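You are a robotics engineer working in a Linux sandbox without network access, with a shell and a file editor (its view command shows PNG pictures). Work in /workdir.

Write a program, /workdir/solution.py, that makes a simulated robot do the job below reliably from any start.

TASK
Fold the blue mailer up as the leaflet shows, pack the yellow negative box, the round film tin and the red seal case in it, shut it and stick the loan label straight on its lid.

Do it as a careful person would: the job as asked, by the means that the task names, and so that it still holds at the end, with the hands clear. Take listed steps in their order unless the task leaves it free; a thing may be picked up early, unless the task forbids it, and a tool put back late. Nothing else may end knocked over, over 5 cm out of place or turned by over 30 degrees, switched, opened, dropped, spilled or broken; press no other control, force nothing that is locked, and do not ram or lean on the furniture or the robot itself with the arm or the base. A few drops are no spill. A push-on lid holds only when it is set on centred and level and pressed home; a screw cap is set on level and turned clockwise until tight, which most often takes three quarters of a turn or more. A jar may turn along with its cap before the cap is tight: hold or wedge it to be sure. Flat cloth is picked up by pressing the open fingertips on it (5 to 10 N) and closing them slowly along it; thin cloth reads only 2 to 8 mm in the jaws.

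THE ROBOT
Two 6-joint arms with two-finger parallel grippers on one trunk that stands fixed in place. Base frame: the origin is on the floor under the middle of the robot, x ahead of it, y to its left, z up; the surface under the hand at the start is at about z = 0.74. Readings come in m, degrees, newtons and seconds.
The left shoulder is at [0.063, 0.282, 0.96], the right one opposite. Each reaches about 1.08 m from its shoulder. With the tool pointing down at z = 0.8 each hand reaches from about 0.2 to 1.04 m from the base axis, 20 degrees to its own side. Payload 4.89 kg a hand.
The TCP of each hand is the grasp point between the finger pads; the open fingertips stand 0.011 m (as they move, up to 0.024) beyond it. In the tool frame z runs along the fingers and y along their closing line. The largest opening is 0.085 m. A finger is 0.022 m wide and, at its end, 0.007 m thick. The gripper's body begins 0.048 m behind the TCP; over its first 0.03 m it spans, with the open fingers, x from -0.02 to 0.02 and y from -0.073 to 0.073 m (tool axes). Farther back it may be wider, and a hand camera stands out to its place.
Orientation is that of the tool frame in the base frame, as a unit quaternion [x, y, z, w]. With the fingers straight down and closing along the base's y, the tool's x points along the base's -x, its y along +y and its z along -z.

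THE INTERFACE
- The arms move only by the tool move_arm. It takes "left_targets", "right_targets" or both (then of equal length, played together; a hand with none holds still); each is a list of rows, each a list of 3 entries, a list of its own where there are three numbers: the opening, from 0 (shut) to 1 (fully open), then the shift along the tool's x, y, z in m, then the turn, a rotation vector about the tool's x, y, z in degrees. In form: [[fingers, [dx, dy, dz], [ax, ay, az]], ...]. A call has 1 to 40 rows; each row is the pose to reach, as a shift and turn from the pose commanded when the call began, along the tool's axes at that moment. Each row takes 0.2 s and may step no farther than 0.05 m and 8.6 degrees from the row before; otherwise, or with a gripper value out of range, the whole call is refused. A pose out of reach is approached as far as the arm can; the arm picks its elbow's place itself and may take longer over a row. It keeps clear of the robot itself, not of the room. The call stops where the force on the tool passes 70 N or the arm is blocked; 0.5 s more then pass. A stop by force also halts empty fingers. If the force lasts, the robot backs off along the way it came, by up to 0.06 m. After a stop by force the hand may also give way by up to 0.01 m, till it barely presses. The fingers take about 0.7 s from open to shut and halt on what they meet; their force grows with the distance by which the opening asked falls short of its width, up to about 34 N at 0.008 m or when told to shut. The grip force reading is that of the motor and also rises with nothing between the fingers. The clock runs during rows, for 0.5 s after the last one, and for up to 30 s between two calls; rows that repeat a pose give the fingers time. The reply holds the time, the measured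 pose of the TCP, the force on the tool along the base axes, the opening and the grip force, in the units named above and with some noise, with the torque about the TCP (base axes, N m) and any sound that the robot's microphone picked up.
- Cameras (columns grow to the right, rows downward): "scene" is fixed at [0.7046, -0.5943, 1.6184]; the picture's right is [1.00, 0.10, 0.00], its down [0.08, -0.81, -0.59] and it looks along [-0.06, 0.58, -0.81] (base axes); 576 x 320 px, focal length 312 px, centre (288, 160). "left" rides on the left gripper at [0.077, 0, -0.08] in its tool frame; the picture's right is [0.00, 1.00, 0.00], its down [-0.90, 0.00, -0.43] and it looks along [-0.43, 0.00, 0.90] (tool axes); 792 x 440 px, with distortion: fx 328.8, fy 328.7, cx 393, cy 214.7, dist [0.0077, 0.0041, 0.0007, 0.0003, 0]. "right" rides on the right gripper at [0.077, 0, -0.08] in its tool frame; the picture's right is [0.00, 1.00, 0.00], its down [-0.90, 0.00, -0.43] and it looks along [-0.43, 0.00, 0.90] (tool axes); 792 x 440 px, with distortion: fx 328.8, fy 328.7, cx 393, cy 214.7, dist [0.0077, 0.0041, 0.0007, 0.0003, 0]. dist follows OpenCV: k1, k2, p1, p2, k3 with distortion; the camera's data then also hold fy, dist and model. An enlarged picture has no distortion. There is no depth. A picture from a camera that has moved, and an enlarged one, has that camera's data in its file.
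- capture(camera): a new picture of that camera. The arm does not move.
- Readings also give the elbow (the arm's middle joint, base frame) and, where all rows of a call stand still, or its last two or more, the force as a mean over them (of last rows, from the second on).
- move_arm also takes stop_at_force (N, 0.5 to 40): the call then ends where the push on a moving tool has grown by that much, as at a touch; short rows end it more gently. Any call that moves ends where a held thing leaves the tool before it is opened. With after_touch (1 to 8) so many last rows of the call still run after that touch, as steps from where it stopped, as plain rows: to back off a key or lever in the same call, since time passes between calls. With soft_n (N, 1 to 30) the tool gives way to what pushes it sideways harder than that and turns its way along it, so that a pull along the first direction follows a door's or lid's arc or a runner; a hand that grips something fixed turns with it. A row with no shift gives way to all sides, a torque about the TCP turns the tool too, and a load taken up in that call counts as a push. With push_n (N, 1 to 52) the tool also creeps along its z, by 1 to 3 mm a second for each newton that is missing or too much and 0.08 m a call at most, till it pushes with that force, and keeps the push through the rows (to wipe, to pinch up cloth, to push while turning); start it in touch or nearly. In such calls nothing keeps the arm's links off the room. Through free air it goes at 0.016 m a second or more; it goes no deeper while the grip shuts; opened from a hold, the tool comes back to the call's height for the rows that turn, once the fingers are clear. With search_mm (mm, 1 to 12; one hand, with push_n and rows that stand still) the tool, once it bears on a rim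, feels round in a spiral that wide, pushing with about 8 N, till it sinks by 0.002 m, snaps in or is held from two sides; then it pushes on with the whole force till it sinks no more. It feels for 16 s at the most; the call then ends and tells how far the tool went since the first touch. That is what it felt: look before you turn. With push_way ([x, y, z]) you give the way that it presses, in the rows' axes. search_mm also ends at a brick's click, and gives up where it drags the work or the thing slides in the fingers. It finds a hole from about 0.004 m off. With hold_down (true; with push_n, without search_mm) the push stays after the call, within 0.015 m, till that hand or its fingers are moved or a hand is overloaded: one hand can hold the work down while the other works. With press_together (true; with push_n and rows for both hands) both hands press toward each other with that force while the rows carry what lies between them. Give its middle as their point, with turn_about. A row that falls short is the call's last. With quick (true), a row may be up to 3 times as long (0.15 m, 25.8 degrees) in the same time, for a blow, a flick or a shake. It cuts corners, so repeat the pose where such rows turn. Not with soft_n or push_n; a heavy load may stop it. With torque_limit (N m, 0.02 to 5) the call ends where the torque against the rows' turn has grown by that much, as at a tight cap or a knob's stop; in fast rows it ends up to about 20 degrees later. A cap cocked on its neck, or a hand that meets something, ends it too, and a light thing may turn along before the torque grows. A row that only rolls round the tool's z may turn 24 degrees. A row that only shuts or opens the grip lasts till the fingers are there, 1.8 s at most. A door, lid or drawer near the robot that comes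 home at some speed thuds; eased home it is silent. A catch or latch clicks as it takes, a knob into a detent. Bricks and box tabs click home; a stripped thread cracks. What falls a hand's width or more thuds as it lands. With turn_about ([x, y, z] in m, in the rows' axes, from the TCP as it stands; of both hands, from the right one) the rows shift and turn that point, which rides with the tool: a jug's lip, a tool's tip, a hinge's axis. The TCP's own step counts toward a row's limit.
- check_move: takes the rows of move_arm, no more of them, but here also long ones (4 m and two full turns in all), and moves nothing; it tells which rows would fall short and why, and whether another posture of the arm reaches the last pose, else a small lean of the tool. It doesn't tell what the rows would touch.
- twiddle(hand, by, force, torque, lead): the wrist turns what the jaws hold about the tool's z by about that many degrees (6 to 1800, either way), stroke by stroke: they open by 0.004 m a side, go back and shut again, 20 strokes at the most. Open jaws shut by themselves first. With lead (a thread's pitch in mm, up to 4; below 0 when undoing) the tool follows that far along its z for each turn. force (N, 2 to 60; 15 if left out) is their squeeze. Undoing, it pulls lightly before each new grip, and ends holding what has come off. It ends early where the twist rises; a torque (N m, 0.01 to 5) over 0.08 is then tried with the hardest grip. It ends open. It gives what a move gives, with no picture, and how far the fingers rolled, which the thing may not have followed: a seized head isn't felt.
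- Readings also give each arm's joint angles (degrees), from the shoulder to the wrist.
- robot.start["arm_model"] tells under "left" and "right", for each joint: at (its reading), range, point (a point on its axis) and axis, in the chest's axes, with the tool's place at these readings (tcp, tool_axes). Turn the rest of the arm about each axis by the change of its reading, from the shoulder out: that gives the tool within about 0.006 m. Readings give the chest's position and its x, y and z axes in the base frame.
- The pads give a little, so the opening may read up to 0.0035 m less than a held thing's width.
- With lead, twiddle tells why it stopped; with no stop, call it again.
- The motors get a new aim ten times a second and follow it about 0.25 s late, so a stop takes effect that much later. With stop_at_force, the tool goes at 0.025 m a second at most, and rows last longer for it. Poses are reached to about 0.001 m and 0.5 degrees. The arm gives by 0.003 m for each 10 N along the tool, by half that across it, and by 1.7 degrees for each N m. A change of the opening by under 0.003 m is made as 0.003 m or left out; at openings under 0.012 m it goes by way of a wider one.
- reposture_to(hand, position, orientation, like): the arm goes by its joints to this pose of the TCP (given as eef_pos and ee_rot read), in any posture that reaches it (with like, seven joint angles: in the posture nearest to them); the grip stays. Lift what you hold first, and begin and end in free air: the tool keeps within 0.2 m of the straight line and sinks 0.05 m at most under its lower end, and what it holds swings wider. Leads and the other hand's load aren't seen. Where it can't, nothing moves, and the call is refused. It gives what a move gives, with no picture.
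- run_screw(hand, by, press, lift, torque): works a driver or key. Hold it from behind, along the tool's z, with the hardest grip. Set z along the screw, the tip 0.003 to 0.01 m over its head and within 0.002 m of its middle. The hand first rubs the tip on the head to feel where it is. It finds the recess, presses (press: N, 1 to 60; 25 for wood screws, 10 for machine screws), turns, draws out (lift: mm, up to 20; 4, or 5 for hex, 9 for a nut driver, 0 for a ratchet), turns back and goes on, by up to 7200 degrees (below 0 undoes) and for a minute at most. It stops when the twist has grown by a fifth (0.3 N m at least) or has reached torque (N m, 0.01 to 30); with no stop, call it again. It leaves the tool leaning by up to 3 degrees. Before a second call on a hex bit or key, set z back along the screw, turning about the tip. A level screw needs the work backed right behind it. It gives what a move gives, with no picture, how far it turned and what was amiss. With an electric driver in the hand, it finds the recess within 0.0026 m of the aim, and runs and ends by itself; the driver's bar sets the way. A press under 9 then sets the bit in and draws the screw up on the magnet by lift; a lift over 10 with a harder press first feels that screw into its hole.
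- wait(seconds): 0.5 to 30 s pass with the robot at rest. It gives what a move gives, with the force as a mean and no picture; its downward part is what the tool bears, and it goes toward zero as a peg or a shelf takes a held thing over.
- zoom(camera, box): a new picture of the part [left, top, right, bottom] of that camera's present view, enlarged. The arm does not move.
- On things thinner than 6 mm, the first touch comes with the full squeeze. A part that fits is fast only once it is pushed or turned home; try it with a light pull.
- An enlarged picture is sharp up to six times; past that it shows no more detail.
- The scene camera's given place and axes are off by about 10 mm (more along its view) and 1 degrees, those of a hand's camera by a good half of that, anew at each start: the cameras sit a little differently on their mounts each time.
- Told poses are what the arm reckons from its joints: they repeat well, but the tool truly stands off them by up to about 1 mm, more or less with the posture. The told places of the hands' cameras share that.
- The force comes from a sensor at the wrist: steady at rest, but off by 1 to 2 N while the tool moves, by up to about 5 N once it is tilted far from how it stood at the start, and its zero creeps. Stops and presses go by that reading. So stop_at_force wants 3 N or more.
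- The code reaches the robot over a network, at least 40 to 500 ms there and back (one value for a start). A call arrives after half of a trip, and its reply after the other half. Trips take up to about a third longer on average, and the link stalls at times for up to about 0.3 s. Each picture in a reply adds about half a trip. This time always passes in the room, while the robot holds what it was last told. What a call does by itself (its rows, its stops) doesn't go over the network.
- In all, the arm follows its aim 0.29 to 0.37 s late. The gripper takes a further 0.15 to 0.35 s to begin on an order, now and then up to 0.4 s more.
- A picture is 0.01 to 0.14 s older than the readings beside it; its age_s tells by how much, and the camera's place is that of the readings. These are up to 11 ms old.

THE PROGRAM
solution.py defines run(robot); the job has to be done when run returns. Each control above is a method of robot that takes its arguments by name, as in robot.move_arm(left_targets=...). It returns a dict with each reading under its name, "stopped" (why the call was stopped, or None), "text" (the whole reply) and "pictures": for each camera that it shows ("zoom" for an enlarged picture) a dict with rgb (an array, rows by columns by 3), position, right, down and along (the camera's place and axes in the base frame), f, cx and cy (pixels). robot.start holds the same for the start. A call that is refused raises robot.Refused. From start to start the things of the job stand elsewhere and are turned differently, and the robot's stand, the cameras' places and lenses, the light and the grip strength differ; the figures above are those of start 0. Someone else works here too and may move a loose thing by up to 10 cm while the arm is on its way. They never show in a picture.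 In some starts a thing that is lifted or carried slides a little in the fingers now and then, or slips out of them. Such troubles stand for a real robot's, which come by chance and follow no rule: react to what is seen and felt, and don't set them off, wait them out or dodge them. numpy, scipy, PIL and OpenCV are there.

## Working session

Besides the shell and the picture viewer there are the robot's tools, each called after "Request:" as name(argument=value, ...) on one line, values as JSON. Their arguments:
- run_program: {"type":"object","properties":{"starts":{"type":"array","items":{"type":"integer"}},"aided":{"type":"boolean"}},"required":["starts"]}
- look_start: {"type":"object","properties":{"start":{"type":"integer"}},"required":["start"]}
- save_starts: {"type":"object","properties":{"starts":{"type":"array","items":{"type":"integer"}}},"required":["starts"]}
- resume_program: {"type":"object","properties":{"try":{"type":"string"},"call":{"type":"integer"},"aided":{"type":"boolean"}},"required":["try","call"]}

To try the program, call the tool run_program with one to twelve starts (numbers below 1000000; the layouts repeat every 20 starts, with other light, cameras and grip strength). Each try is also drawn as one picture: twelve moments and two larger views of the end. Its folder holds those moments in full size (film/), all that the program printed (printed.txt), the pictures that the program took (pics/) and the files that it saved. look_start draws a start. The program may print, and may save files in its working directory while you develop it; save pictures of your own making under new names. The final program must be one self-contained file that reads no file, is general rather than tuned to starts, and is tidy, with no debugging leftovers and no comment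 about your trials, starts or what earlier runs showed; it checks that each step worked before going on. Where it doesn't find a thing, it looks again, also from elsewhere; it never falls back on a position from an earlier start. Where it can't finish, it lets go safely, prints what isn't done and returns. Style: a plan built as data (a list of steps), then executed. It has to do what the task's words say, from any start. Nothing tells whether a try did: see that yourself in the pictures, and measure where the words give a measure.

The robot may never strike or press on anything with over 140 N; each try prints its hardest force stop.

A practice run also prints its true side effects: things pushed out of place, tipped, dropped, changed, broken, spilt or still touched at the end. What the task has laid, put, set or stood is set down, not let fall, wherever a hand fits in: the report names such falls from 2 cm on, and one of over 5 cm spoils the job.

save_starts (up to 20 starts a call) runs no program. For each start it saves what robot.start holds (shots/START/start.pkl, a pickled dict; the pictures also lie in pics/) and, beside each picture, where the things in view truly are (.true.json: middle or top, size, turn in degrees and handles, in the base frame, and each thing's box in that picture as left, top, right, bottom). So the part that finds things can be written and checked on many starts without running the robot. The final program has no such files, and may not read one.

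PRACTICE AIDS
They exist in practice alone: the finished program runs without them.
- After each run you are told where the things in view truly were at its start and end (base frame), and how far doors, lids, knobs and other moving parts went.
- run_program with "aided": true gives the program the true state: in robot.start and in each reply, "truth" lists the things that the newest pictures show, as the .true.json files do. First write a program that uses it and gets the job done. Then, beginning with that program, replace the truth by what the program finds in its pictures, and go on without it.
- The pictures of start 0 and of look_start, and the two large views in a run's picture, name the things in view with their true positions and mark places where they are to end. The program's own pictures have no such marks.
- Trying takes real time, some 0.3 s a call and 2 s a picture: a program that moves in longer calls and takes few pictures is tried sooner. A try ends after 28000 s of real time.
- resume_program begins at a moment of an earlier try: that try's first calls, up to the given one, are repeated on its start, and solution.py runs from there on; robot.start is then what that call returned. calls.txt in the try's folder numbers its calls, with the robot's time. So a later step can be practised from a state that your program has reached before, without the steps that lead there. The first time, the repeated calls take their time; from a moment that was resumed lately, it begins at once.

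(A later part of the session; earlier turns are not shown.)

```bash
cd /workdir && sed -n 560,1100p solution.py
```

```text
        self.place, self.bends = vec(*place), dict(bends)
        self.bends.update({side + part: 90. for side in 'LR' if self.rolled(side) for part in ('top', 'inner')})

    def __getitem__(self, key):
        return self.bends[key] if key in self.bends else self.place[self.PLACE.index(key)]

    def changed(self, changes):
        return Mailer([changes.get(key, self[key]) for key in self.PLACE],
                      {name: changes.get(name, bend) for name, bend in self.bends.items()})

    def frame(self, mirror=False):
        return Frame(*self.place, mirror=mirror)

    def rolled(self, side):
        """An outer wall only stays upright when the inner one is rolled over the ears."""
        return self[side + 'outer'] > 82

    def showing(self):
        """The panels that aren't shut away under others."""
        return [name for name in PANELS if not ('ear' in name and self.rolled(name[0]))
                and not ('wing' in name and self['lid'] > 80)]

    def solids(self, names=None):
        frame = self.frame()
        places = folded(self.bends, frame.R, frame.origin)
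        return [(PRISMS[name], *places[name]) for name in names or self.showing()]


def find_blank(views):
    shapes = [(panel.outline, 1.) for panel in PANELS.values()]
    place, score = match(views, blue_evidence, shapes, (620, 0, TABLE), 400, range(-180, 180, 3), 5)
    return Mailer(place, {name: 0. for name in PANELS if name != 'floor'}) if score > .5 else None


def calibrate(views, mailer):
    """Fits both cameras' mounts together with the flat mailer's place; gives the mailer, the mounts and the fit."""
    def mounts(values):
        return {'left': values[3:9], 'right': values[9:15]}

    def model(values):
        for view in views:
            view.remount(mounts(values)[view.hand])
        return Mailer(values[:3], mailer.bends).solids()
    spreads = vec(50, 50, 20, *[4, 4, 8, .6, .6, .6] * 2)
    values, fit = fit_edges(views, [blue(view) for view in views], model, np.r_[mailer.place, np.zeros(12)], spreads,
                            (20, 12, 8, 4, 2.5, 2.5))
    return Mailer(values[:3], mailer.bends), mounts(values), fit


def track(views, before, expected):
    """The mailer as the views show it, after a step that should have brought about `expected`; and the fit."""
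    colours = [blue(view) for view in views]
    weights = [blue_evidence(view) * view.clear for view in views]

    def cover(mailer):
        solids = mailer.solids()
        return sum(float(np.vdot(drawn(view, solids), weight)) for view, weight in zip(views, weights))

    def scan(mailer, ways, amounts):
        """The best of the changes along `ways`; of equal ones, the smallest."""
        options = [(mailer.changed({key: mailer[key] + way * amount for key, way in ways.items()}), amount)
                   for amount in amounts]
        return max(options, key=lambda option: cover(option[0]) - .5 * abs(option[1]))[0]

    def polish(mailer):
        names = mailer.showing()
        keys = [*Mailer.PLACE, *names[1:]]
        spreads = vec(*(10 if key in Mailer.PLACE or key in expected else 3 for key in keys))
        values, fit = fit_edges(views, colours, lambda trial: mailer.changed(dict(zip(keys, trial))).solids(names),
                                [mailer[key] for key in keys], spreads, (6, 3, 2.5))
        return mailer.changed(dict(zip(keys, values))), fit

    def bend(mailer, names, stride):
        """Scans those creases, each alone and against the next one on, over their whole range or only nearby."""
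        for name in [name for name in PANELS if name in names]:
            whole = np.r_[0, np.arange(-60, 125, 6) - mailer[name]]
            mailer = scan(mailer, {name: 1}, whole if stride == 6 else stride * np.arange(-4, 5))
            for child, panel in PANELS.items():
                if child in names and panel.parent == name and panel.outward == PANELS[name].outward:
                    mailer = scan(mailer, {name: 1, child: -1}, stride * np.arange(-4, 5))
        return mailer

    def settle(mailer, strides, loose):
        for stride in strides:
            for key in Mailer.PLACE:
                mailer = scan(mailer, {key: .5 if key == 'yaw' else 1}, stride * np.arange(-3, 4))
        return polish(bend(bend(mailer, loose, 6), {*loose, 'back', 'lid', 'flap'}, 1.5))

    def best(*results):
        return max(results, key=lambda result: result[1] * max(cover(result[0]), 1))

    starts = [before.changed(expected), before] if expected else [before]
    mailer, fit = best(*(settle(start, (4, 2), expected) for start in starts))
    if fit < .82:
        mailer, fit = best((mailer, fit), settle(mailer, (2,), {'back', 'lid', 'flap', *expected}),
                           settle(starts[0], (4, 2), ()))
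    if fit < GOOD_FIT:
        mailer, fit = best((mailer, fit), *(settle(start, (30, 20, 12, 8, 4, 2), expected) for start in starts))
    return mailer, fit


# ----------------------------------------------------------------------------------------------- seeing other things

def channels(view):
    return np.moveaxis(view.rgb, -1, 0)


def yellow(view):
    r, g, b = channels(view)
    return np.minimum(r, g) - 1.6 * b - 8


def red(view):
    r, g, b = channels(view)
    return r - 1.5 * np.maximum(g, b) - 5


def green(view):
    r, g, b = channels(view)
    return g - 1.08 * np.maximum(r, b) - 1


def silver(view):
    return np.minimum(view.rgb.min(-1) - .76 * view.rgb.max(-1), .3 * (view.rgb.max(-1) - 70))


def pale(view):
    """In the mailer the tin mirrors the blue, yet it stays far paler."""
    r, g, b = channels(view)
    return np.minimum(r - .45 * b, b - .6 * r)


def bright(view):
    white = view.rgb[..., 2]
    return white - .7 * np.maximum(cv2.dilate(cv2.blur(white, (3, 3)), np.ones((25, 25))), 70)


def paper(view):
    r, g, b = channels(view)
    return np.minimum(np.minimum(b - .76 * r, r - .76 * b), .5 * bright(view))


def circle(diameter):
    return [(diameter / 2 * cos(angle), diameter / 2 * sin(angle)) for angle in range(0, 360, 15)]


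def plate(length, width, ring):
    """The pattern of a rectangle of one colour on a ground of another."""
    return [(rectangle(length + 2 * ring, width + 2 * ring), -1.), (rectangle(length, width), 1.)]


def labelled(length, width, sticker):
    """The pattern of a coloured thing with a white sticker."""
    return [(rectangle(length + 8, width + 8), -.5), (rectangle(length, width), 1.), (sticker, -.9)]


# A thing is found by the pattern of its colour, and then placed exactly by the outline of its bright part.
Look = namedtuple('Look', 'colour shapes bright_part yaws')
HALF_TURN = range(-90, 90, 5)
YELLOW_BOX = Look(yellow, labelled(105, 48, rectangle(80, 30)), rectangle(80, 29.5), HALF_TURN)
RED_CASE = Look(red, labelled(70, 46, rectangle(54, 28)), rectangle(54, 28.5), HALF_TURN)
TIN = Look(silver, [(circle(74), -1.), (circle(56), 1.)], circle(56), [0])
PACKED_TIN = Look(pale, [(circle(72), -.4), (circle(56), 1.)], None, [0])
FELT = Look(green, plate(130, 228, 15) + [(rectangle(90, 228), .15)], None, HALF_TURN)
LABEL = Look(paper, plate(92, 114, 16), rectangle(92, 114), HALF_TURN)
FEEDER_TOP = TABLE + 75


def locate(views, look, around, radius, least=.45):
    """A thing whose top is level with `around`, as a frame on the middle of that top; None if it isn't there."""
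    def evidence(view):
        return np.tanh(look.colour(view) / (.02 * view.rgb.sum(-1) + 2))
    place, score = match(views, evidence, look.shapes, around, radius, look.yaws, 2)
    if score < least:
        return None
    if look.bright_part:
        prism = Prism(look.bright_part, .1)
        place, _ = fit_edges(views, [bright(view) for view in views],
                             lambda trial: [(prism, turn_z(trial[2]), vec(*trial[:2], around[2]))], place, vec(5, 5, 5))
    return Frame(*place, around[2])


def locate_label(views, around, radius):
    """The label on its feeder; its X runs from its free edge toward the feeder's dark top."""
    label = locate(views, LABEL, around, radius)
    if label:
        patch = np.dstack(np.meshgrid(np.arange(54, 86, 4), np.arange(-40, 41, 8), [0]))

        def warmth(yaw):
            pixels = views[0].project(Frame(*label.origin[:2], yaw, around[2])(patch))
            return np.median(sample(views[0].rgb[..., 0] - views[0].rgb[..., 2], pixels))
        label = Frame(*label.origin[:2], wrap(min(label.yaw, label.yaw + 180, key=warmth)), around[2])
    return label


# ------------------------------------------------------------------------------------------- what is known of the job

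PARKED = looking((-20, 0, 60), 440, 270, 38)
LOOKOUTS = ((640, 330), (760, 300), (500, 330), (640, 480), (640, 80))


class Job:
    """The arms, the cameras and all that they have found."""

    def __init__(self, robot):
        self.robot, self.rig = robot, Rig(robot)
        self.mounts = {hand: np.zeros(6) for hand in HANDS}
        self.mailer = self.tray = self.feeder = self.thing = self.depth = None
        self.views, self.finished, self.tries, self.doubted = [], set(), 0, False

    def view(self, hand, holding=False):
        picture = self.robot.capture(camera=hand)['pictures'][hand]
        return View(hand, picture, self.rig.width(hand) / FULL_OPENING, self.mounts[hand], holding)

    def park(self, pose=PARKED):
        """Both hands go up beside the mailer, from where their cameras see all of it."""
        x, y, yaw = self.mailer.place
        poses = {hand: Frame(x, y, np.clip(yaw, -15, 15), mirror=hand == 'left')(pose) for hand in HANDS}
        try:
            self.rig.glide(poses)
        except Hitch:
            self.retreat()
            for hand in HANDS:
                self.rig.unwind(hand, poses[hand])
            self.rig.glide(poses)

    def look(self, expected):
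        """Finds the mailer anew, after a step that should have left its place and creases as in `expected`."""
        for pose in (PARKED, PARKED, shifted(PARKED, vec(-60, -20, 30))):
            self.park(pose)
            self.views = [self.view(hand) for hand in HANDS]
            before = self.mailer
            self.mailer, fit = track(self.views, before, expected)
            if fit >= GOOD_FIT and np.linalg.norm(self.mailer.place - before.place) < 150:
                return
        raise Hitch('the mailer is not to be made out')

    def in_place(self, hand):
        """Whether that hand's camera shows the mailer where it was last seen."""
        view = self.view(hand)
        seen = ((blue_evidence(view) > .5) & (blue(view) > 18) & view.clear)[::8, ::8]
        _, depth = first_met(view, 8. * np.argwhere(np.ones_like(seen))[:, ::-1], self.mailer.solids())
        expected = cv2.dilate(np.uint8(depth < np.inf).reshape(seen.shape), np.ones((5, 5))) > 0
        return (seen & ~expected).sum() < .04 * seen.sum() + 25

    def confirm(self, hand):
        """A glance just before a hand comes down. The full look that follows a doubt settles it."""
        self.doubted = not self.doubted and not self.in_place(hand)
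        if self.doubted:
            raise Hitch('the mailer has been moved')

    def search(self, hand, finder, height, last=None):
        """Looks for a thing where it was last seen and then all over that hand's side, and then from straight above."""
        sign = 1 if hand == 'left' else -1
        spots = [(x, sign * y) for x, y in LOOKOUTS]
        for x, y in ([last.origin[:2]] if last else []) + spots:
            found = Frame(x, y, 0, height)
            for distance, radius in ((430, 260), (330, 60)):
                self.rig.glide({hand: looking(found.origin, distance, 180 - 50 * sign, 8)})
                found = finder([self.view(hand)], found.origin, radius)
                if not found:
                    break
            else:
                return found
        raise Hitch('a thing is not to be found')

    def obstacles(self):
        """What stands beside the mailer, as (frame, middle, half size, height)."""
        found = ((self.tray, (0, 0), (76, 126), 24), (self.feeder, (24, 0), (70, 60), 76),
                 (self.thing, (0, 0), (60, 45), 24))
        return [obstacle for obstacle in found if obstacle[0]]

    def retreat(self):
        """Lets go of the mailer and lifts the hands clear."""
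        for hand in HANDS:
            if self.rig.width(hand) > 1.5 and self.rig.grip(hand) > 5:
                wider = min(1., self.rig.width(hand) / FULL_OPENING + .2)
                self.rig.play({hand: self.rig.aim[hand]._replace(g=wider)}, settle=4)
        for hand in sorted(HANDS, key=lambda hand: -self.rig.aim[hand].p[2]) * 2:
            pose = self.rig.measured(hand)
            if pose.p[2] < TABLE + 250:
                back = shifted(pose, -25 * pose.R[:, 2])
                self.rig.play({hand: [back, shifted(back, (TABLE + 275 - back.p[2]) * UP)]}, step=15)


def survey(job):
    """Finds the flat mailer, the tray and the label, and checks the cameras' mounts against the mailer's outline.

    Where they stand also tells over what range of x the table is sure to be there and free.
    """
    job.mounts = {hand: np.zeros(6) for hand in HANDS}
    x = (640, 520, 760)[job.tries % 3]
    job.rig.glide({'left': looking((x, 210, TABLE), 500, 180, 5), 'right': looking((x, -210, TABLE), 500, 180, 5)})
    views = [job.view(hand) for hand in HANDS]
    job.mailer = find_blank(views)
    if not job.mailer:
        raise Hitch('the mailer is not to be found')
    job.park()
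    mailer, mounts, fit = calibrate(views + [job.view(hand) for hand in HANDS], job.mailer)
    if fit < .7:
        job.mailer = None
        raise Hitch('the pictures of the mailer disagree')
    job.mailer, job.mounts = mailer, mounts
    job.tray = job.search('left', lambda views, *where: locate(views, FELT, *where), TABLE + 5)
    job.feeder = job.search('right', locate_label, FEEDER_TOP)
    standing = (mailer.frame(), FLOOR), (job.tray, rectangle(150, 250))
    job.depth = (min(frame(vec(*corner, 0))[0] for frame, corners in standing for corner in corners),
                 mailer.frame()(low_points(mailer))[:, 0].max())
    job.finished.add('survey')


# ------------------------------------------------------------------------------------------------------- making room

# What a step needs: the points that the hands sweep, the greatest X that they work at, and the least and greatest x.
Room = namedtuple('Room', 'swept farthest xs')
ARM_BASES = np.array([(60, 420), (60, -420)])
REACH = 880
ON_FLOOR = against((-8, 55, BOARD), lean(90, 20, 90))
ON_RIM = tip_at((10, 114, RIM + 2), lean(90, 18, 90))
HOLDERS = [(x, y, 60) for x in (-32, 16) for y in (-195, 195)]  # the cameras of hands that bear on the mailer


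def low_points(mailer):
    """The mailer's outline, once as low as the tray and once as low as the feeder."""
    points = np.vstack([np.vstack([PRISMS[name].corners, PRISMS[name].marks]) @ R.T + t
                        for name, (R, t) in folded(mailer.bends).items()])
    points = points[np.argsort(-np.hypot(points[:, 0], points[:, 1]))]

    def outermost(layer):
        sectors = np.degrees(np.arctan2(layer[:, 1], layer[:, 0])) // 3
        return layer[np.unique(sectors, return_index=True)[1]]
    return np.unique(np.vstack([outermost(points[points[:, 2] < height]) for height in (32, 84)]), axis=0)


def set_out(places, points):
    """The x and y in the room of points of the mailer's frame, for each of many places of the mailer."""
    places, points = np.float32(places), np.float32(points)
    turn = np.radians(places[:, 2:])
    return (places[:, :1] + np.cos(turn) * points[:, 0] - np.sin(turn) * points[:, 1],
            places[:, 1:2] + np.sin(turn) * points[:, 0] + np.cos(turn) * points[:, 1])


def clearance(job, places, points):
    least = np.full(len(places), 100.)
    for frame, middle, half, height in job.obstacles():
        seen = np.c_[frame.local(np.c_[places[:, :2], 0 * least])[:, :2] - middle, places[:, 2] - frame.yaw]
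        along, across = (abs(part) - size for part, size in zip(set_out(seen, points[points[:, 2] < height + 8]), half))
        least = np.minimum(least, np.maximum(np.maximum(along, across), .707 * (along + across)).min(1, initial=100))
    return least


def lacks(job, places, room):
    """By how much the mailer at these places misses each thing that a step needs; below 0 it has that much to spare."""
    points = np.vstack([low_points(job.mailer), HOLDERS, np.reshape(room.swept, (-1, 3))])
    x, y = set_out(places, [*FLOOR, (room.farthest, 50), (room.farthest, -50)])
    reach = np.hypot(x[:, 4:] - ARM_BASES[:, 0], y[:, 4:] - ARM_BASES[:, 1]).min(1)
    return np.array([3 - clearance(job, places, points),
                     job.depth[0] - 20 - x[:, :4].min(1), x[:, 4] - job.depth[1] + 20,
                     reach - REACH + 8 * job.tries,
                     room.xs[0] - places[:, 0], places[:, 0] - room.xs[1],
                     4 * (abs(places[:, 2]) - 15)])


def best_place(job, rooms):
    """A place to drag the mailer straight to, which suits the first of `rooms` and if possible the later ones."""
    now = job.mailer.place
    grid = np.meshgrid(np.arange(*rooms[0].xs, 8.) + 5, np.arange(-220, 240, 5.), np.arange(-12, 13, 4.))
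    places = np.stack(grid, -1).reshape(-1, 3)
    lack = lacks(job, places, rooms[0])
    cost = (20 * (lack + 4).clip(0) + 3 * (lack + 14).clip(0)).sum(0)
    cost += abs(places[:, 2]) + .05 * abs(places[:, 0] - 580) + .03 * np.linalg.norm(places - now, axis=1)
    order = np.argsort(cost)[:2000]
    places, cost = places[order], cost[order]
    for room in rooms[1:]:
        cost += np.minimum((lacks(job, places, room) + 6).clip(0).sum(0), 25)
    points = np.vstack([low_points(job.mailer), HOLDERS])
    free = min(clearance(job, now[None], points)[0], 5)
    for share in np.linspace(.1, 1, 10):
        cost += 30 * (free - clearance(job, now + share * (places - now), points)).clip(0)
    return places[cost.argmin()]


def dragging(mailer, side):
    """Where a finger bears to drag the mailer: far out, or it would not turn it. The pose is that of the left side."""
    if 8 < mailer[side + 'outer'] and not mailer.rolled(side):
        return ON_FLOOR
    return tip_at((-8, 105, RIM) if mailer.rolled(side) else (-8, 145, BOARD), lean(90, 0, 90))


def drag(job, goal):
    """Slides the mailer over the table under two fingers; they go a little farther, since they creep on the card."""
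    rig, start = job.rig, job.mailer.place
    goal = start + 1.08 * (goal - start)
    poses = {hand: dragging(job.mailer, side) for hand, side in zip(HANDS, 'LR')}

    def both(places, *offsets):
        return {hand: [Frame(*place, mirror=hand == 'right')(shifted(pose, vec(*offset)))
                       for place in places for offset in offsets] for hand, pose in poses.items()}
    rig.glide(both([start], (-25, 15, 90)))
    job.confirm('left')
    rig.glide(both([start], (-5, 3, 20), (0, 0, 6)), step=20)
    for hand, pose in poses.items():
        poses[hand] = shifted(pose, (rig.feel(hand, -14 * UP).p[2] - TABLE - pose.p[2]) * UP)
    rig.go(both([start], (0, 0, -4)), settle=1)
    rig.go(both(np.linspace(start, goal, 9)[1:], (0, 0, -4)), step=10, settle=1)
    rig.glide(both([goal], (0, 0, 12), (-25, 15, 90)), step=20)


def make_room(job, rooms):
    last = np.inf
    for _ in range(4):
        place = job.mailer.place
        if lacks(job, place[None], rooms[0]).max() <= 0 or np.linalg.norm(place - last) < 3:
            return
        goal, last = best_place(job, rooms), place
        if np.linalg.norm(goal - place) < 5:
            return
        drag(job, goal)
        job.look(dict(zip(Mailer.PLACE, goal)))


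# ------------------------------------------------------------------------------------------------ folding the walls

BESIDE = tip_at((-40, -210, 160), DOWN)
GENTLE = 35
SQUARE = {'front': 86, 'back': 86}
EAR_IN = 72
UPRIGHT = 84


def pry(work, pose, out, edge, highest, level=None):
    """Lifts a flat panel's edge by the friction of one pad, and so far that it stays up a little.

    `pose` has that pad on the table at the edge, and `out` points away from the edge. `edge(angle, preload)` is the
    edge's way. The table's height is felt beside the edge, or on the panel at the pose `level`.
    """
    near = shifted(pose, 8 * out)
    probe = level or near
    work.glide([shifted(probe, 40 * UP), shifted(probe, 6 * UP)], step=25)
    pose = shifted(pose, (work.feel(-12 * UP).p[2] - probe.p[2] + .5 - .25 * work.job.tries) * UP)
    hop = [shifted(level, 15 * UP), shifted(near, 15 * UP), shifted(near, 6 * UP)] if level else shifted(near, 3 * UP)
    work.go(hop, step=25)
    free = work.rig.force(work.hand)
    lift = [shifted(pose, edge(angle, 8 + .7 * work.job.tries)) for angle in (0, 0, 0, 2, 4, *range(6, highest + 1, 3))]
    work.go([shifted(pose, 8 * out)] * 2 + lift, step=3, settle=1)
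    caught = np.linalg.norm(work.rig.force(work.hand) - free) > 2.5
    work.glide([shifted(pose, edge(highest) + 16 * out), shifted(pose, edge(highest)[2] * UP + 8 * out)], step=15)
    if not caught:
        raise Hitch('the edge has slipped off the finger')


def nearer_side(job):
    return 'L' if job.mailer.frame()(vec(300, 0, 0))[1] > 20 else 'R'


def raise_lid(work):
    """Stands the flap up, pinches it and swings the lid and the back wall up by it."""
    y, out, R = -40, vec(1, 0, 0), lean(0, 4, 270)
    bends = {name: work.bend(name) for name in ('back', 'lid', 'flap')}

    def edge(angle, preload=0):
        return spot('flap', (300 - 1.33 * preload, y, 0), {'flap': angle})[0] - vec(300, y, 0)

    def pinching(back, g=0., lid=0):
        R = lean(180, max(0, back - 60) * .55, 270)
        return tip_at(spot('lid', (244, y, BOARD / 2), {'back': back, 'lid': lid})[0] - 26 * R[:, 2], R, g)
    if sum(bends.values()) < 40:
        pose = pad_at((300, y, 0), R, 1., out)
        if bends['flap'] < 10:
            pry(work, pose, out, edge, 39)
        else:
            work.glide(shifted(pose, 8 * out + 90 * UP))
        work.glide(shifted(pose, 8 * out + 3 * UP), step=15)
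        work.go([shifted(pose, edge(angle) - vec(3 * (angle < 70), 0, 10 + .4 * max(0, angle - 45)))
                 for angle in (12, 18, 24, 30, 37, 45, 55, 65, 75, 82, 90)], step=6)
        work.go([shifted(pinching(0, g), (BOARD / 2 - FULL_OPENING / 2 * g) * out) for g in (.8, .6, .4, .2)], step=5)
        start = 0
    else:
        start, around = bends['back'], pinching(bends['back'], 1., bends['lid'])
        work.glide([shifted(around, 80 * UP), around], step=20)
    work.go(pinching(start), step=5, settle=4)
    if work.rig.width(work.hand) < 1.5:
        raise Hitch('the flap is not between the fingers')
    work.go([pinching(back) for back in (10, 20, 35, 50, 65, 80, 95, 105, 115) if back > start],
            step=12, settle=1, carrying=True)
    work.go([pinching(back) for back in (100, 85, 70, 55)], step=20)
    work.go(pinching(55, .7), settle=3)
    work.glide([shifted(pinching(55, .7), 50 * UP), tip_at((215, y, 230), lean(0, 0, 225))])


def fold_back(job):
    """Card springs back, so the wall is pressed far past upright."""
    work = Work(job, nearer_side(job))
    work.hold(against((-40, 0, BOARD), lean(140, 39, 90)))
    if work.bend('back') < 35:
        raise_lid(work)
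    else:
        work.glide([tip_at((130, -240, 270), DOWN), tip_at((240, -200, 250), DOWN)])
    work.glide([tip_at((240, -50, 230), DOWN), tip_at((235, -50, 150), DOWN)])
    work.go([pushing('back', 61.5 + r, -55, lean(0, by), {'back': angle}) for angle, r, by in (
        (55, 185, 5), (75, 175, 15), (90, 160, 25), (97, 120, 30), (102, 80, 30), (105, 52, 30), (115, 50, 30),
        (130, 48, 30), (140, 48, 25), (150, 50, 25), (160, 52, 25), (168, 52, 25))], step=10, settle=1, limit=GENTLE)
    work.dwell(7 + 4 * job.tries)
    work.go([pushing('back', 110, -40, lean(0, 30), {'back': angle}) for angle in (140, 120, 100)]
            + [tip_at((130, -100, 80), lean(0, 15))], step=12)
    work.glide([tip_at((150, -230, 130), DOWN), tip_at((20, -240, 200), DOWN)])
    work.release()


def fold_front(job):
    work = Work(job)
    y, out, R = -68, vec(-1, 0, 0), lean(180, 4, 270)

    def edge(angle, preload=0):
        return spot('front', (-124.3 + 1.2 * preload, y, 0), {'front': angle})[0] - vec(-124.3, y, 0)

    def pressing(angle, y=-75, by=25):
        return pushing('front', -113, y, lean(215, by, 200), {'front': angle})
    work.hold(against((27, -10, BOARD), lean(108, 30, 165)))
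    work.go(BESIDE)
    if work.bend('front') < 20:
        work.go(tip_at((-70, -110, 130), R, 1.))
        pry(work, pad_at((-124.3, y, 0), R, 1., out), out, edge, 63, pad_at((-68, -94, BOARD), R, 1., out))
    under = against((-124.3, y, 0), DOWN, out)
    work.glide([shifted(work.frame.local(work.rig.aim[work.hand]), vec(-10, 0, 30)),
                shifted(under, 10 * out + 100 * UP), shifted(under, 10 * out + 6 * UP)], step=25)
    work.go([shifted(under, edge(angle) - 4 * out - 10 * UP) for angle in (18, 24, 30, 37, 45, 55, 65)], step=6)
    work.go([pressing(80, y, 10), pressing(100, y, 20)] + [pressing(angle) for angle in (120, 135, 148, 158, 167)],
            step=8, settle=1, limit=GENTLE)
    work.dwell(5 + 4 * job.tries)
    work.go([pressing(angle) for angle in (150, 130, 110, 90, 70)], step=12)
    work.glide([tip_at((-110, -120, 100), DOWN), BESIDE])
    work.release()


def fold_ears(side, job):
    work = Work(job, side)

    def front_ear(angle):
        return pushing('Rfront ear', -80, -150, DOWN, {**SQUARE, 'Rfront ear': angle})
    work.hold(ON_FLOOR)
```

```bash
cd /workdir && sed -n 1100,1704p solution.py
```

```text
    work.hold(ON_FLOOR)
    work.go(BESIDE)
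    if work.bend('front ear') < EAR_IN:
        work.glide([shifted(front_ear(-50), 70 * UP), front_ear(-50)], step=25)
        work.go([front_ear(angle) for angle in (-15, 15, 45, 70, 90, 110, 130, 145, 160, 175)],
                step=10, settle=1, limit=GENTLE)
        work.dwell(3 * job.tries)
        work.go([front_ear(angle) for angle in (150, 120, 90, 60)] + [shifted(front_ear(60), 70 * UP)], step=15)
    if work.bend('back ear') < EAR_IN:
        under_wing = lean(282, 44)
        sweep = [pushing('Rback ear', 86, -150, lean(*tilt), {**SQUARE, 'Rback ear': angle}) for angle, *tilt in (
            (0, 282, 44), (25, 282, 44), (50, 255, 35, 190), (70, 225, 26, 205), (90, 215, 24, 200),
            (110, 208, 25, 195), (130, 200, 26, 190), (145, 195, 28, 190), (160, 195, 30, 190), (175, 195, 30, 190))]
        work.glide([tip_at(point, under_wing) for point in ((40, -200, 130), (120, -166, 110), (120, -163, 75))],
                   step=25)
        work.go([tip_at((120, -150, 26), under_wing)] + sweep, step=10, settle=1, limit=GENTLE)
        work.dwell(3 * job.tries)
        work.go([sweep[7], sweep[5], sweep[3], shifted(sweep[3], vec(-20, -40, 70))], step=15)
    work.glide(BESIDE)
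    work.release()


def square_walls(job):
    """The side walls only fit between front and back walls that stand upright; folding the ears tips these out.

    They are pushed in till their ears meet the floor, which straightens the lid too, and then eased back from inside.
    """
    work = Work(job, nearer_side(job))
    slanted = lean(180, 25)

    def front(angle):
        return pushing('front', -115, -50, DOWN, {'front': angle})

    def back(angle, r, by):
        return pushing('back', 61.5 + r, -55, lean(0, by), {'back': angle})

    def inside(name, x, R):
        points = (spot(name, (x, -45, BOARD), {name: angle}) for angle in (108, 96, 87.5, 87.5, 87.5, 108))
        return [against(point, R, -normal) for point, normal in points]
    work.hold(ON_FLOOR)
    work.go(BESIDE)
    if work.bend('front') < UPRIGHT + 1:
        work.glide([shifted(front(60), 70 * UP), front(60)], step=30)
        work.go([front(85), front(96 + 2 * job.tries)], step=6, settle=1, limit=12)
        work.go([front(60), shifted(front(60), 70 * UP), BESIDE], step=20)
    if work.bend('back') < UPRIGHT + 1 or work.bend('lid') < -6:
        work.glide([tip_at((40, -245, 220), DOWN), tip_at((230, -220, 220), DOWN), tip_at((235, -55, 200), DOWN),
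                    back(50, 185, 5)])
        work.go([back(60, 175, 10), back(72, 160, 20), back(82, 140, 25), back(88, 120, 25),
                 back(97 + 2 * job.tries, 110, 25)], step=8, settle=1, limit=14)
        work.glide([back(70, 110, 25), tip_at((170, -240, 150), DOWN), tip_at((20, -245, 180), DOWN), BESIDE], step=30)
    work.glide(tip_at((0, -45, 100), slanted))
    work.go(inside('back', 115, slanted) + inside('front', -115, DOWN), step=12)
    work.glide([tip_at((-35, -45, 110), DOWN), BESIDE])
    work.release()


ROLLING = lean(180, 35)


def stand_side(work):
    """Stands the outer wall up and bends the inner one in; it ends with the open fingers astride them."""
    out, rest = vec(0, -1, 0), vec(0, -240, 0)

    def edge(inner, preload=0, outer=0):
        return spot('Rinner', rest - preload * out, {'Router': outer, 'Rtop': inner / 2, 'Rinner': inner / 2})[0] - rest

    def rolling(outer, inner, g, x, by):
        point, normal = spot('Rinner', (x, -220, 0), {'Router': outer, 'Rtop': .3 * inner, 'Rinner': .7 * inner})
        return one_against(point, lean(180, by), normal, g, -out)
    work.go(BESIDE._replace(g=1.))
    if work.bend('top') + work.bend('inner') > 90:
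        path = [pad_at(spot('Router', (15, -163, -2), {'Router': angle})[0], ROLLING, 1., out)
                for angle in np.linspace(work.bend('outer') - 15, 90, 5)]
        work.glide([shifted(path[0], 70 * UP), path[0]], step=25)
        work.go(path + [rolling(90, 120, .7, 15, 35)], step=8, settle=1, limit=GENTLE)
        return
    if work.bend('outer') + work.bend('top') + work.bend('inner') < 14:
        pry(work, pad_at(rest, lean(270, 4), 1., out), out, edge, 66)
        work.go(shifted(pad_at(rest, lean(270, 4), 1., out), 8 * out + 85 * UP))
    under = tip_at(rest + 10 * out, DOWN)
    work.glide([shifted(under, 3 * out + height * UP) for height in (90, 90, 6)], step=20)
    lifting = [shifted(under, edge(inner, 0, outer) - 20 * UP)
               for outer, inner in ((0, 26), (0, 30), (2, 42), (6, 52), (12, 55), (20, 55), (30, 55))]
    standing = [rolling(45, 55, 0, 4, 8), rolling(60, 55, 0, 9, 16), rolling(75, 55, .35, 14, 26)]
    work.go(lifting + standing + [rolling(90, inner, .7, 15, 35) for inner in (55, 80, 100, 120)], step=8, settle=1)


def roll_side(side, job):
    """Rolls the inner wall over the ears, pinches it till its tabs are over the floor's slots, and presses them in.

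    The pinch is kept light at first, since the fingers' friction takes up a part of the push.
    """
    work, rig = Work(job, side), job.rig

    def astride(g, z):
        return tip_at((15, -111 + FULL_OPENING / 2 * max(g, .14), z), ROLLING, g)
    work.hold(ON_FLOOR)
    stand_side(work)
    work.release()
    for g, z in ((.55, 44), (.45, 36), (.35, 31), (.25, 28)):
        work.go(astride(g, z), step=5, settle=2)
    rig.clicked = False
    work.go(astride(.04, 27), settle=5)
    width, firm = rig.width(work.hand), max(rig.grip(work.hand), 10)
    for again, squeeze in enumerate((20, 45, 13)):
        if again or firm > 24:
            rig.fingers(work.hand, .45)
            rig.fingers(work.hand, max(0., width - (width - 3.4) * squeeze / firm) / FULL_OPENING)
        if rig.width(work.hand) < 12.5:
            for depth, settle in ((-3, 3), (-8, 5), (-11, 5))[:2 + (again + job.tries > 0)]:
                if not rig.clicked:
                    work.go(astride(rig.aim[work.hand].g, depth), step=3, settle=settle)
            rig.go({work.hand: rig.measured(work.hand)})
        if rig.clicked:
            job.finished.add(side + 'tabs')
            break
    rig.fingers(work.hand, 1.)
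    work.glide([shifted(astride(.04, 27), 90 * UP, 1.), BESIDE._replace(g=1.)], step=25)


# ----------------------------------------------------------------------------------------------------------- packing

# `spot` is where a thing is set down; from there it is slid along to `end`, where the hand has no room.
Item = namedtuple('Item', 'name look packed_look width height spot end')
NEGATIVES = Item('yellow negative box', YELLOW_BOX, YELLOW_BOX, 48, 17, (1.5, -30), -66)
FILM = Item('round film tin', TIN, PACKED_TIN, 56, 17, (23, 30), 63)
SEAL = Item('red seal case', RED_CASE, RED_CASE, 46, 16, (-8, 2), None)
GRIP = lean(180, 20)
CARRY = 88
SQUEEZE = 3.6  # the fingers' full force would crush the carton
HAND_ROOM = 34  # how far from the mailer's middle the hand fits in


def packed(job, item):
    """Where the thing lies in the mailer, as (x, y, yaw) in the mailer's frame, or None."""
    frame, top = job.mailer.frame(), BOARD + item.height
    views = [view.through(*(frame(np.c_[rectangle(118, 202), [z] * 4]) for z in (top, RIM))) for view in job.views]
    found = locate(views, item.packed_look, frame(top * UP), 90, least=.5)
    return found and vec(*frame.local(found.origin)[:2], 0 if item.look is TIN else wrap(found.yaw - frame.yaw, 180))


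def gripping(item, x, y, z):
    """The pose in which the fingers hold the thing as it rests at that point."""
    return against((x, y, z + 2.5), GRIP, g=item.width / FULL_OPENING)


def holds(rig, item):
    return -.62 * SQUEEZE < rig.width('left') - item.width < 4


def find(job, item):
    """The frame on the thing's top, and its look there. After a slip it may lie in the mailer or beside it."""
    lying, frame = packed(job, item), job.mailer.frame()
    if lying is not None:
        top = frame(vec(*lying[:2], BOARD + item.height))
        return Frame(*top[:2], frame.yaw + lying[2], top[2]), item.packed_look

    def outside(views, around, radius):
        found = locate(views, item.look, around, radius)
        return found if found and (abs(frame.local(found.origin)[:2]) > (70, 115)).any() else None
    job.thing = job.search('left', outside, TABLE + 5 + item.height, job.tray)
    if job.tries:
        make_room(job, [PACK_ROOM])
    return job.thing, item.look


def pick(job, item):
    """Takes the thing across its width and lifts it; gives the pose to which it was lifted."""
    rig, wide = job.rig, (item.width + 16) / FULL_OPENING
    found, look = find(job, item)
    bearing = job.tray.yaw - 60 * (job.tries // 2) if look is TIN else found.yaw
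    for _ in range(3):
        place = Frame(*found.origin[:2], wrap(bearing + 50, 180) - 50, found.origin[2] - item.height)
        grip = place(gripping(item, 0, 0, 0))._replace(g=wide)
        rig.glide({'left': shifted(grip, CARRY * UP)})
        before, radius = found, 130 if look is item.look else 20
        found = locate([job.view('left', holding=True)], look, before.origin, radius)
        if not found:
            raise Hitch(f'the {item.name} is out of sight')
        if np.linalg.norm(found.origin - before.origin) < 6:
            break
        bearing = bearing if item.look is TIN else found.yaw
    rig.go({'left': shifted(grip, 28 * UP)}, step=20)
    level = rig.feel('left', -46 * UP, step=3).p[2] - place(against((0, 0, 0), GRIP, g=wide)).p[2]
    if level > 8:
        raise Hitch(f'something is in the way beside the {item.name}')
    rig.go({'left': shifted(grip, level * UP)}, settle=1)
    rig.fingers('left', (item.width - SQUEEZE) / FULL_OPENING)
    if not holds(rig, item):
        raise Hitch(f'the {item.name} is not gripped right')
    job.thing = None
    rig.rise('left', CARRY, step=15, carrying=True)
    return rig.aim['left']


def set_down(rig, item, drop):
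    """Lowers what the left hand holds till it rests, about `drop` further down; gives how much sooner it did."""
    start = rig.aim['left'].p[2]
    rig.go({'left': shifted(rig.aim['left'], -min(15, drop) * UP)}, step=10, carrying=True)
    return rig.feel('left', -(drop - 5) * UP, step=4, force=4.5, carrying=True).p[2] - (start - drop)


def let_go(rig, item):
    rig.go({'left': shifted(rig.aim['left'], .5 * UP, (item.width + 7) / FULL_OPENING)}, settle=3)
    rig.rise('left', CARRY, step=15)


def draw_in(job, item, x, y):
    """Draws a thing that has slipped into an end of the mailer toward the middle, under the shut fingers."""
    work = Work(job, 'L' if y > 0 else 'R')
    top = against((min(x, 8), -min(abs(y), 72), BOARD + item.height), lean(180, 12, 270))
    work.hold(ON_RIM, 25, (-30, 60, 80))
    work.glide([shifted(top, vec(-45, 0, 130)), shifted(top, 30 * UP)], step=25)
    top = shifted(work.feel(-40 * UP), -2 * UP)
    end = shifted(top, vec(0, abs(y) - 15, 0))
    work.go([top, end], step=6, settle=1, limit=15)
    work.glide([shifted(end, vec(-25, 0, 80)), shifted(end, vec(-45, -100, 140))], step=25)
    work.release()


def pack(item, job):
    rig, lying = job.rig, packed(job, item)
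    if lying is not None and abs(lying[1]) > HAND_ROOM:
        return draw_in(job, item, *lying[:2])
    lifted, frame = pick(job, item), job.mailer.frame()
    over = frame(gripping(item, *item.spot, BOARD + CARRY))._replace(g=lifted.g)
    aside = shifted(over, frame.R @ vec(-20, 250 - item.spot[1], 0))
    try:
        rig.glide({'left': [aside, over]}, carrying=True)
        job.mailer, _ = track([job.view('right')], job.mailer, {})
        if np.linalg.norm(job.mailer.frame().origin - frame.origin) > 10:
            raise Hitch('the mailer has been moved')
        if set_down(rig, item, CARRY) > 12 + 10 * (job.tries > 1):
            raise Hitch(f'the {item.name} does not reach the floor')
    except Hitch:
        if holds(rig, item):
            rig.go({'left': [over, aside, lifted]}, step=20)
            set_down(rig, item, CARRY)
            let_go(rig, item)
        raise
    let_go(rig, item)
    job.finished.add(item.name)
    rig.glide({'left': shifted(aside, 60 * UP)})


def slide(item, job):
    """Pushes the thing to its end of the mailer with the shut fingers."""
    work = Work(job, 'L')
    x, y, _ = packed(job, item)
    way = np.sign(item.end)

    def behind(middle, z):
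        return against((x + 3 * (item.look is not TIN), way * (item.width / 2 + 10) - middle, z), GRIP)
    start, end = y - 6 * way, item.end
    work.glide([tip_at((-20, -200, 160), GRIP), behind(start, 100)])
    work.go(behind(start, 30), step=20)
    work.go(behind(start, 7), step=5, limit=8)
    work.go([behind(end, 7), behind(end, 7), behind(end - 5 * way, 7)], step=6)
    work.glide([behind(end - 5 * way, 100), tip_at((-20, -200, 160), GRIP)], step=25)


# ---------------------------------------------------------------------------------------------------------- shutting

def fold_wing(side, job):
    """The lid's own crease is the weaker one, so the helper holds the lid by its flap and bears down on it."""
    work = Work(job, side)
    bends = {name: work.bend(name) for name in ('back', 'lid', 'flap')}
    R = lean(180, np.clip(sum(bends.values()) - 90, 0, 35), 90) @ turn_y(-20)
    pinch = tip_at(spot('flap', (276, 35, BOARD / 2), bends)[0], R)

    def off(distance):
        return shifted(pinch, -distance * R[:, 2], .6)

    def wing(angle, toward):
        return pushing('Rwing', 195, -139, lean(toward, 30), {**bends, 'Rwing': angle})
    work.glide(tip_at((0, -235, 200), DOWN), [shifted(off(80), vec(0, 80, 0)), off(70)])
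    job.confirm(work.hand)
    work.glide(helper=off(0), step=20)
    work.go(helper=pinch, settle=4)
    if work.rig.width(work.helper) < 1.5:
        raise Hitch('the flap is not between the fingers')
    work.rig.bear(work.helper, 20)
    work.glide([shifted(wing(-25, 300), vec(0, -50, 0)), wing(-25, 300)], step=25)
    work.go([wing(*stage) for stage in (
        (0, 300), (15, 300), (30, 300), (45, 295), (60, 285), (75, 270), (90, 250), (105, 230), (120, 215), (135, 205),
        (150, 195), (165, 190), (178, 190))], step=10, settle=1, limit=20)
    work.dwell(2 * job.tries)
    work.glide([wing(150, 195), wing(120, 215), wing(90, 250), wing(65, 270), tip_at((0, -235, 200), DOWN)], step=20)
    work.go(helper=pinch)
    work.go(helper=off(0), settle=3)
    work.glide(helper=[off(70), shifted(off(80), vec(0, 100, 0))], step=25)


def fold_flap(job):
    """Presses down on the flap's edge till its crease gives, and then on its face."""
    work = Work(job, nearer_side(job))
    back, lid, flap = (work.bend(name) for name in ('back', 'lid', 'flap'))

    def edge(angle):
        point, _ = spot('flap', (300, 30, BOARD / 2), {'back': back, 'lid': lid, 'flap': angle})
        return against(point + 1.5 * UP, DOWN)
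    work.hold(ON_RIM, 30, (-30, 60, 80))
    work.glide([shifted(edge(flap), offset) for offset in (vec(-40, -100, 40), 20 * UP, 5 * UP)], step=25)
    sweep = [edge(angle) for angle in np.linspace(flap, 80, 7)[1:]] + [
        pushing('flap', 244 + reach, 30, lean(200, by), {'back': back, 'lid': lid + more, 'flap': angle})
        for more, angle, reach, by in (
            (0, 92, 45, 5), (7, 102, 35, 10), (17, 110, 30, 15), (32, 114, 28, 20), (42, 116, 28, 24))]
    work.go(sweep, step=7, settle=1, limit=20)
    work.dwell(2 + 3 * job.tries)
    work.go(sweep[-2:3:-1], step=15)
    work.glide([shifted(sweep[4], 50 * UP), shifted(sweep[4], vec(-40, -120, 60))], step=25)
    work.release()


def shut_lid(job):
    """With one finger on the flap and one on the lid, steers the flap in behind the front wall and presses it home."""
    work = Work(job, nearer_side(job))
    start = work.bend('lid')

    def steering(lid, flap, reach, opening=37):
        bends = {'back': 89, 'lid': lid, 'flap': flap}
        point, (fold, normal) = spot('flap', (244 + reach, 0, 0), bends)[0], spot('lid', (244, 0, 0), bends)
        by = max(-10, lid - 91 + math.degrees(math.asin(min(1, (fold - point) @ normal / opening))))
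        return pad_at(point, lean(180, by, 270), opening / FULL_OPENING, vec(-1, 0, 0))

    def pressing(lid, by, opening):
        point, _ = spot('lid', (212, 0, 0), {'back': 89, 'lid': lid})
        return pad_at(point, lean(180, by, 270), opening / FULL_OPENING, vec(1, 0, 0))
    work.hold(ON_RIM, 25, (-30, 60, 80))
    if start < 65:
        first = steering(start, work.bend('flap') - 4, 32)
        work.glide([shifted(first, vec(0, -100, 50)), shifted(first, 20 * UP), first], step=25)
        work.go([steering(max(lid, start), *rest) for lid, *rest in (
            (0, 95, 31), (5, 108, 30), (18, 110, 30), (30, 110, 30), (45, 110, 30), (58, 112, 29), (66, 112, 28),
            (72, 112, 26))], step=8, settle=1, limit=20)
        work.go([pressing(73, 22, 45), pressing(75, 10, 55)], step=5, settle=1, limit=20)
    else:
        work.glide(shifted(pressing(start, 0, 60), 40 * UP))
    work.go([pressing(80, 0, 60), pressing(86, -5, 60), pressing(95 + job.tries, -5, 60)], step=5, settle=2, limit=20)
    work.rig.rise(work.hand, 80)
    work.release()


# --------------------------------------------------------------------------------------------------------- labelling

LABEL_SPOT = vec(2, -18, RIM)
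CORNER = vec(-28, -52, 0)
BOND = -15.3  # from here on the label sticks to its backing


def holding_label(skew, offset, by, g=0.):
    """The fingers at the label's corner, `by` off the vertical; `skew` swings the hand about the pads' normal."""
    R = lean(180, by, 270)
    return tip_at(CORNER + vec(*offset) - 11 * sin(abs(skew)) * R[:, 2], R @ turn_y(skew), g)


def peel(job):
    """Takes the label by a corner and rolls it up off its backing, which takes far less force than pulling.

    Gives `holding_label` with the skew that was used.
    """
    rig = job.rig
    job.feeder = job.search('right', locate_label, FEEDER_TOP, job.feeder)
    rig.glide({'right': looking(job.feeder.origin, 200, 250, 12)})
    label = locate_label([job.view('right')], job.feeder.origin, 30)
    if not label or np.linalg.norm(label.origin - job.feeder.origin) > 8:
        raise Hitch('the label has been moved')
    lid = Frame(*job.mailer.frame()(LABEL_SPOT)[:2], job.mailer['yaw'], TABLE + RIM)
    stages = ((label, (-50, 0, 80), 40), (label, (-46, 0, 3), 55), (label, (10, 0, 20), 10), (label, (10, 0, 90), 55),
              (lid, (25, 28, 85), 58), (lid, (-10, 0, 10), 58), (lid, (-50, 0, 20), 55))
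    skew = next((skew for skew in (0, 25, -15, 35, -25, 45)
                 if rig.reaches('right', [frame(holding_label(skew, *stage)) for frame, *stage in stages])), None)
    if skew is None:
        raise Hitch('the label is out of reach')
    holding = partial(holding_label, skew)
    rig.glide({'right': [label(holding(*stage, .35)) for stage in (((-50, 0, 80), 40), ((-44, 0, 35), 55))]})
    rig.go({'right': [label(holding((x, 0, 3), 55, .35)) for x in (-42, 0)]}, step=5, limit=8)
    pinch, *arc = (label(holding((BOND - CORNER[0] - r * cos(angle), 0, r * sin(angle)), 90 - angle))
                   for angle, r in ((35, 12.5), (60, 12.5), (80, 12.5), (80, 24)))
    rig.go({'right': pinch}, settle=5)
    rig.play({'right': arc}, step=3)
    rig.play({'right': [label(holding((10, 0, 45), 40)), label(holding((10, 0, 90), 55))]}, step=8, settle=1)
    return holding


def label_on_lid(job, views):
    """How far the label lies off its place on the lid, as (x, y, yaw) in the mailer's frame, or None."""
    frame = job.mailer.frame()
    found = locate(views, LABEL, frame(LABEL_SPOT), 60)
    return found and vec(*(frame.local(found.origin) - LABEL_SPOT)[:2], wrap(found.yaw - frame.yaw, 180))


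def line_up(job, holding):
    """Lowers the label onto its place, by sight; it slides on the lid till it is pressed. Gives the hand's frame."""
    rig = job.rig
    aside = rig.aim['right']

    def sighting():
        view = job.view('left')
        job.mailer, _ = track([view], job.mailer, {})
        return job.mailer.frame(), label_on_lid(job, [view])
    for _ in range(3):
        poses = job.mailer.frame()([looking(LABEL_SPOT, *how) for how in ((390, 90, 15), (350, 90, 25), (330, 90, 35))])
        watching = next((pose for pose in poses if rig.reaches('left', [pose])), poses[-1])
        rig.glide({'right': aside, 'left': watching}, step=20)
        frame, _ = sighting()
        carrier = Frame(*frame(LABEL_SPOT)[:2], frame.yaw, TABLE + RIM)
        rig.glide({'right': carrier(holding((25, 28, 85), 58))}, step=20)
        mailer, fit = track([job.view('left')], job.mailer, {})
        if fit > GOOD_FIT and np.linalg.norm(mailer.place - job.mailer.place) < 8:
            break
    rig.glide({'right': [carrier(holding(offset, 58)) for offset in ((10, 12, 45), (0, 0, 26), (0, 0, 16))]}, step=6)
    worst = np.inf
    for _ in range(3):
        frame, error = sighting()
        if error is None or not 1 < np.linalg.norm(error / (7, 7, 1.5)) < .9 * worst:
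            break
        worst = np.linalg.norm(error / (7, 7, 1.5))
        origin = frame(LABEL_SPOT) + turn_z(-error[2]) @ (carrier.origin - frame(LABEL_SPOT + vec(*error[:2], 0)))
        carrier = Frame(*origin[:2], carrier.yaw - error[2], TABLE + RIM)
        rig.glide({'right': [carrier(holding(z * UP, 58)) for z in (24, 24, 16)]}, step=3)
    rig.glide({'right': carrier(holding(11 * UP, 55))}, step=3)
    return carrier


def tack(job):
    """The left hand presses the label on at two points, and stays on the second."""
    rig = job.rig
    for x, y, stay in ((13, 35, False), (23, -5, True)):
        pose = job.mailer.frame()(against(LABEL_SPOT + vec(x, y, 0), lean(65, 27, 65)))
        rig.glide({'left': [shifted(pose, 35 * UP), shifted(pose, 8 * UP)]}, step=25)
        rig.feel('left', -18 * UP, force=8)
        if stay:
            rig.bear('left', 10)
        else:
            rig.rise('left', 25)


def lay_label(job):
    """Takes the label to the lid, or back to the feeder where that fails, and slips the fingers off it."""
    rig = job.rig
    holding = peel(job)
    carrier, aside = job.feeder, rig.aim['right']
    try:
        carrier = line_up(job, holding)
        tack(job)
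    finally:
        if carrier is job.feeder:
            rig.play({'right': [shifted(rig.aim['right'], 50 * UP), aside, carrier(holding(10 * UP, 55))]}, step=12)
        rig.play({'right': carrier(holding(11 * UP, 55, .14))}, settle=3)
        way_off = [carrier(holding(offset, 55, .14)) for offset in ((-8, 0, 12), (-26, 0, 14), (-50, 0, 20))]
        rig.play({'right': way_off}, step=5)
    rig.rise('left', 80)
    rig.glide({'right': carrier(holding((-50, -110, 130), 30))})


def press_label(job):
    """Dabs the label down from its middle outward; strokes would drag the mailer along."""
    work = Work(job)
    error = label_on_lid(job, job.views)
    label = Frame(*(LABEL_SPOT[:2] + error[:2]), error[2], RIM)
    spots = [(x * (-1) ** row, 13 * row) for row in (0, 1, 2, 3, 4, -1, -2, -3, -4) for x in np.linspace(35, -35, 5)]
    middle = label(tip_at((0, 0, 0), DOWN))
    work.glide([shifted(middle, 70 * UP), shifted(middle, 8 * UP)], step=25)
    level = work.feel(-16 * UP).p[2] - middle.p[2]
    work.go([label(tip_at((*at, level + z), DOWN)) for at in spots for z in (7, 3, -1, -4, -4, 7)], step=18)
    work.rig.rise(work.hand, 80, step=25)
    job.finished.add('pressed')


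# -------------------------------------------------------------------------------------------------------------- plan

def ground(side, *areas):
    """Points that fill areas beside the mailer, each given as (least x, greatest x, reach, height)."""
    return [(x, y if side == 'L' else -y, z) for low, high, reach, z in areas
            for x in np.linspace(low, high, 2 + (high - low) // 45) for y in range(reach, 130, -20)]


WALL_ROOM = Room([], 242, (500, 700))
PACK_ROOM = Room(ground('L', (-20, 130, 195, 0)), 150, (500, 700))
FRONT_ROOM = Room([], 150, (500, 700))
LABEL_ROOM = Room([], 70, (570, 700))


def bent(ease, **least):
    """Whether creases are bent that far at least; after each further try, `ease` less will do."""
    return lambda job: all(job.mailer[name] >= angle - ease * max(0, job.tries - 1) for name, angle in least.items())


def squared(job):
    slack = 1.5 * max(0, job.tries - 1)
    return all(UPRIGHT - slack < job.mailer[name] < 90.5 + slack for name in SQUARE) and job.mailer['lid'] > -8 - slack


def locked(side, job):
    return side + 'tabs' in job.finished and job.mailer.rolled(side)


def stowed(item, job):
    """A thing that has slipped into the mailer is taken up and set down anew, unless the fingers can't get at it."""
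    place = packed(job, item)
    return place is not None and (item.name in job.finished or abs(place[2]) > 20 or job.tries > 3)


def slid(item, job):
    """Where a thing can't be slid aside, there is height enough to set the next one on it."""
    place = packed(job, item)
    return place is None or job.tries > 2 or not -5 < place[1] * np.sign(item.end) < abs(item.end) - 6


def label_straight(job):
    error = label_on_lid(job, job.views)
    return error is not None and abs(error[2]) < 5 and abs(error[0]) < 13 and abs(error[1]) < 22


# A step is tried till it is done; `expected` is how it should leave the creases.
Step = namedtuple('Step', 'name do done room expected')


def ear_step(name, side):
    ears = {side + 'front ear': EAR_IN, side + 'back ear': EAR_IN}
    room = Room(ground(side, (-110, 10, 232, 60), (10, 170, 266, 45), (-110, 160, 172, 0)), 150, (500, 700))
    return Step(f'fold the {name} ears in', partial(fold_ears, side), bent(2, **ears), room,
                {'front': 80, 'back': 75, side + 'front ear': 88, side + 'back ear': 86})


def roll_step(name, side):
    room = Room(ground(side, (-16, 16, 266, 0), (-22, 22, 308, 75)), 150, (500, 700))
    return Step(f'roll the {name} wall in', partial(roll_side, side), partial(locked, side), room,
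                {'front': 88, 'back': 88, side + 'outer': 90, side + 'top': 90, side + 'inner': 90})


def pack_step(item):
    return Step(f'pack the {item.name}', partial(pack, item), partial(stowed, item), PACK_ROOM, {})


def slide_step(item):
    return Step(f'slide the {item.name} to its end', partial(slide, item), partial(slid, item), None, {})


def wing_step(name, side):
    return Step(f'fold the {name} wing in', partial(fold_wing, side), bent(2, **{side + 'wing': 83}), None,
                {side + 'wing': 90, 'lid': 0})


PLAN = [
    Step('find the mailer, the tray and the label', survey, lambda job: 'survey' in job.finished, None, {}),
    Step('fold the back wall up', fold_back, bent(4, back=82), WALL_ROOM,
         {'back': 79, 'lid': -13, 'flap': 25, 'Lback ear': -25, 'Rback ear': -25}),
    Step('fold the front wall up', fold_front, bent(4, front=84), FRONT_ROOM,
         {'front': 85, 'Lfront ear': -30, 'Rfront ear': -30}),
    ear_step('right', 'R'),
    ear_step('left', 'L'),
    Step('stand the front and back walls upright', square_walls, squared, WALL_ROOM,
         {'front': 88, 'back': 88, 'lid': 0}),
    roll_step('left', 'L'),
    roll_step('right', 'R'),
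    pack_step(NEGATIVES),
    slide_step(NEGATIVES),
    pack_step(FILM),
    slide_step(FILM),
    pack_step(SEAL),
    wing_step('right', 'R'),
    wing_step('left', 'L'),
    Step('fold the flap in', fold_flap, bent(3, flap=54), None, {'back': 90, 'lid': 0, 'flap': 63}),
    Step('shut the lid', shut_lid, bent(0, lid=86), None, {'lid': 91, 'flap': 89}),
    Step('lay the label on the lid', lay_label, lambda job: label_on_lid(job, job.views) is not None, LABEL_ROOM, {}),
    Step('press the label on', press_label, lambda job: 'pressed' in job.finished and label_straight(job), None, {}),
]
TRIES = 5


def carry_out(job, step, later):
    """Tries a step till a look shows that it is done; gives whether it is."""
    job.tries = 0
    while not step.done(job):
        if job.tries == TRIES:
            return False
        try:
            if step.room:
                make_room(job, [step.room] + [other.room for other in later if other.room][:3])
            step.do(job)
        except (Hitch, job.robot.Refused) as hitch:
            print(f'Hitch in "{step.name}": {hitch}')
            job.retreat()
        if job.mailer:
            job.look(step.expected)
        job.tries += 1
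    return True


def run(robot):
    job = Job(robot)
    for k, step in enumerate(PLAN):
        try:
            done = carry_out(job, step, PLAN[k + 1:])
        except Exception as trouble:
            print(f'Gave up: {trouble!r}')
            job.retreat()
            done = False
        if not done:
            print('Not done: ' + '; '.join(step.name for step in PLAN[k:]))
            return
    print('All done.')
```

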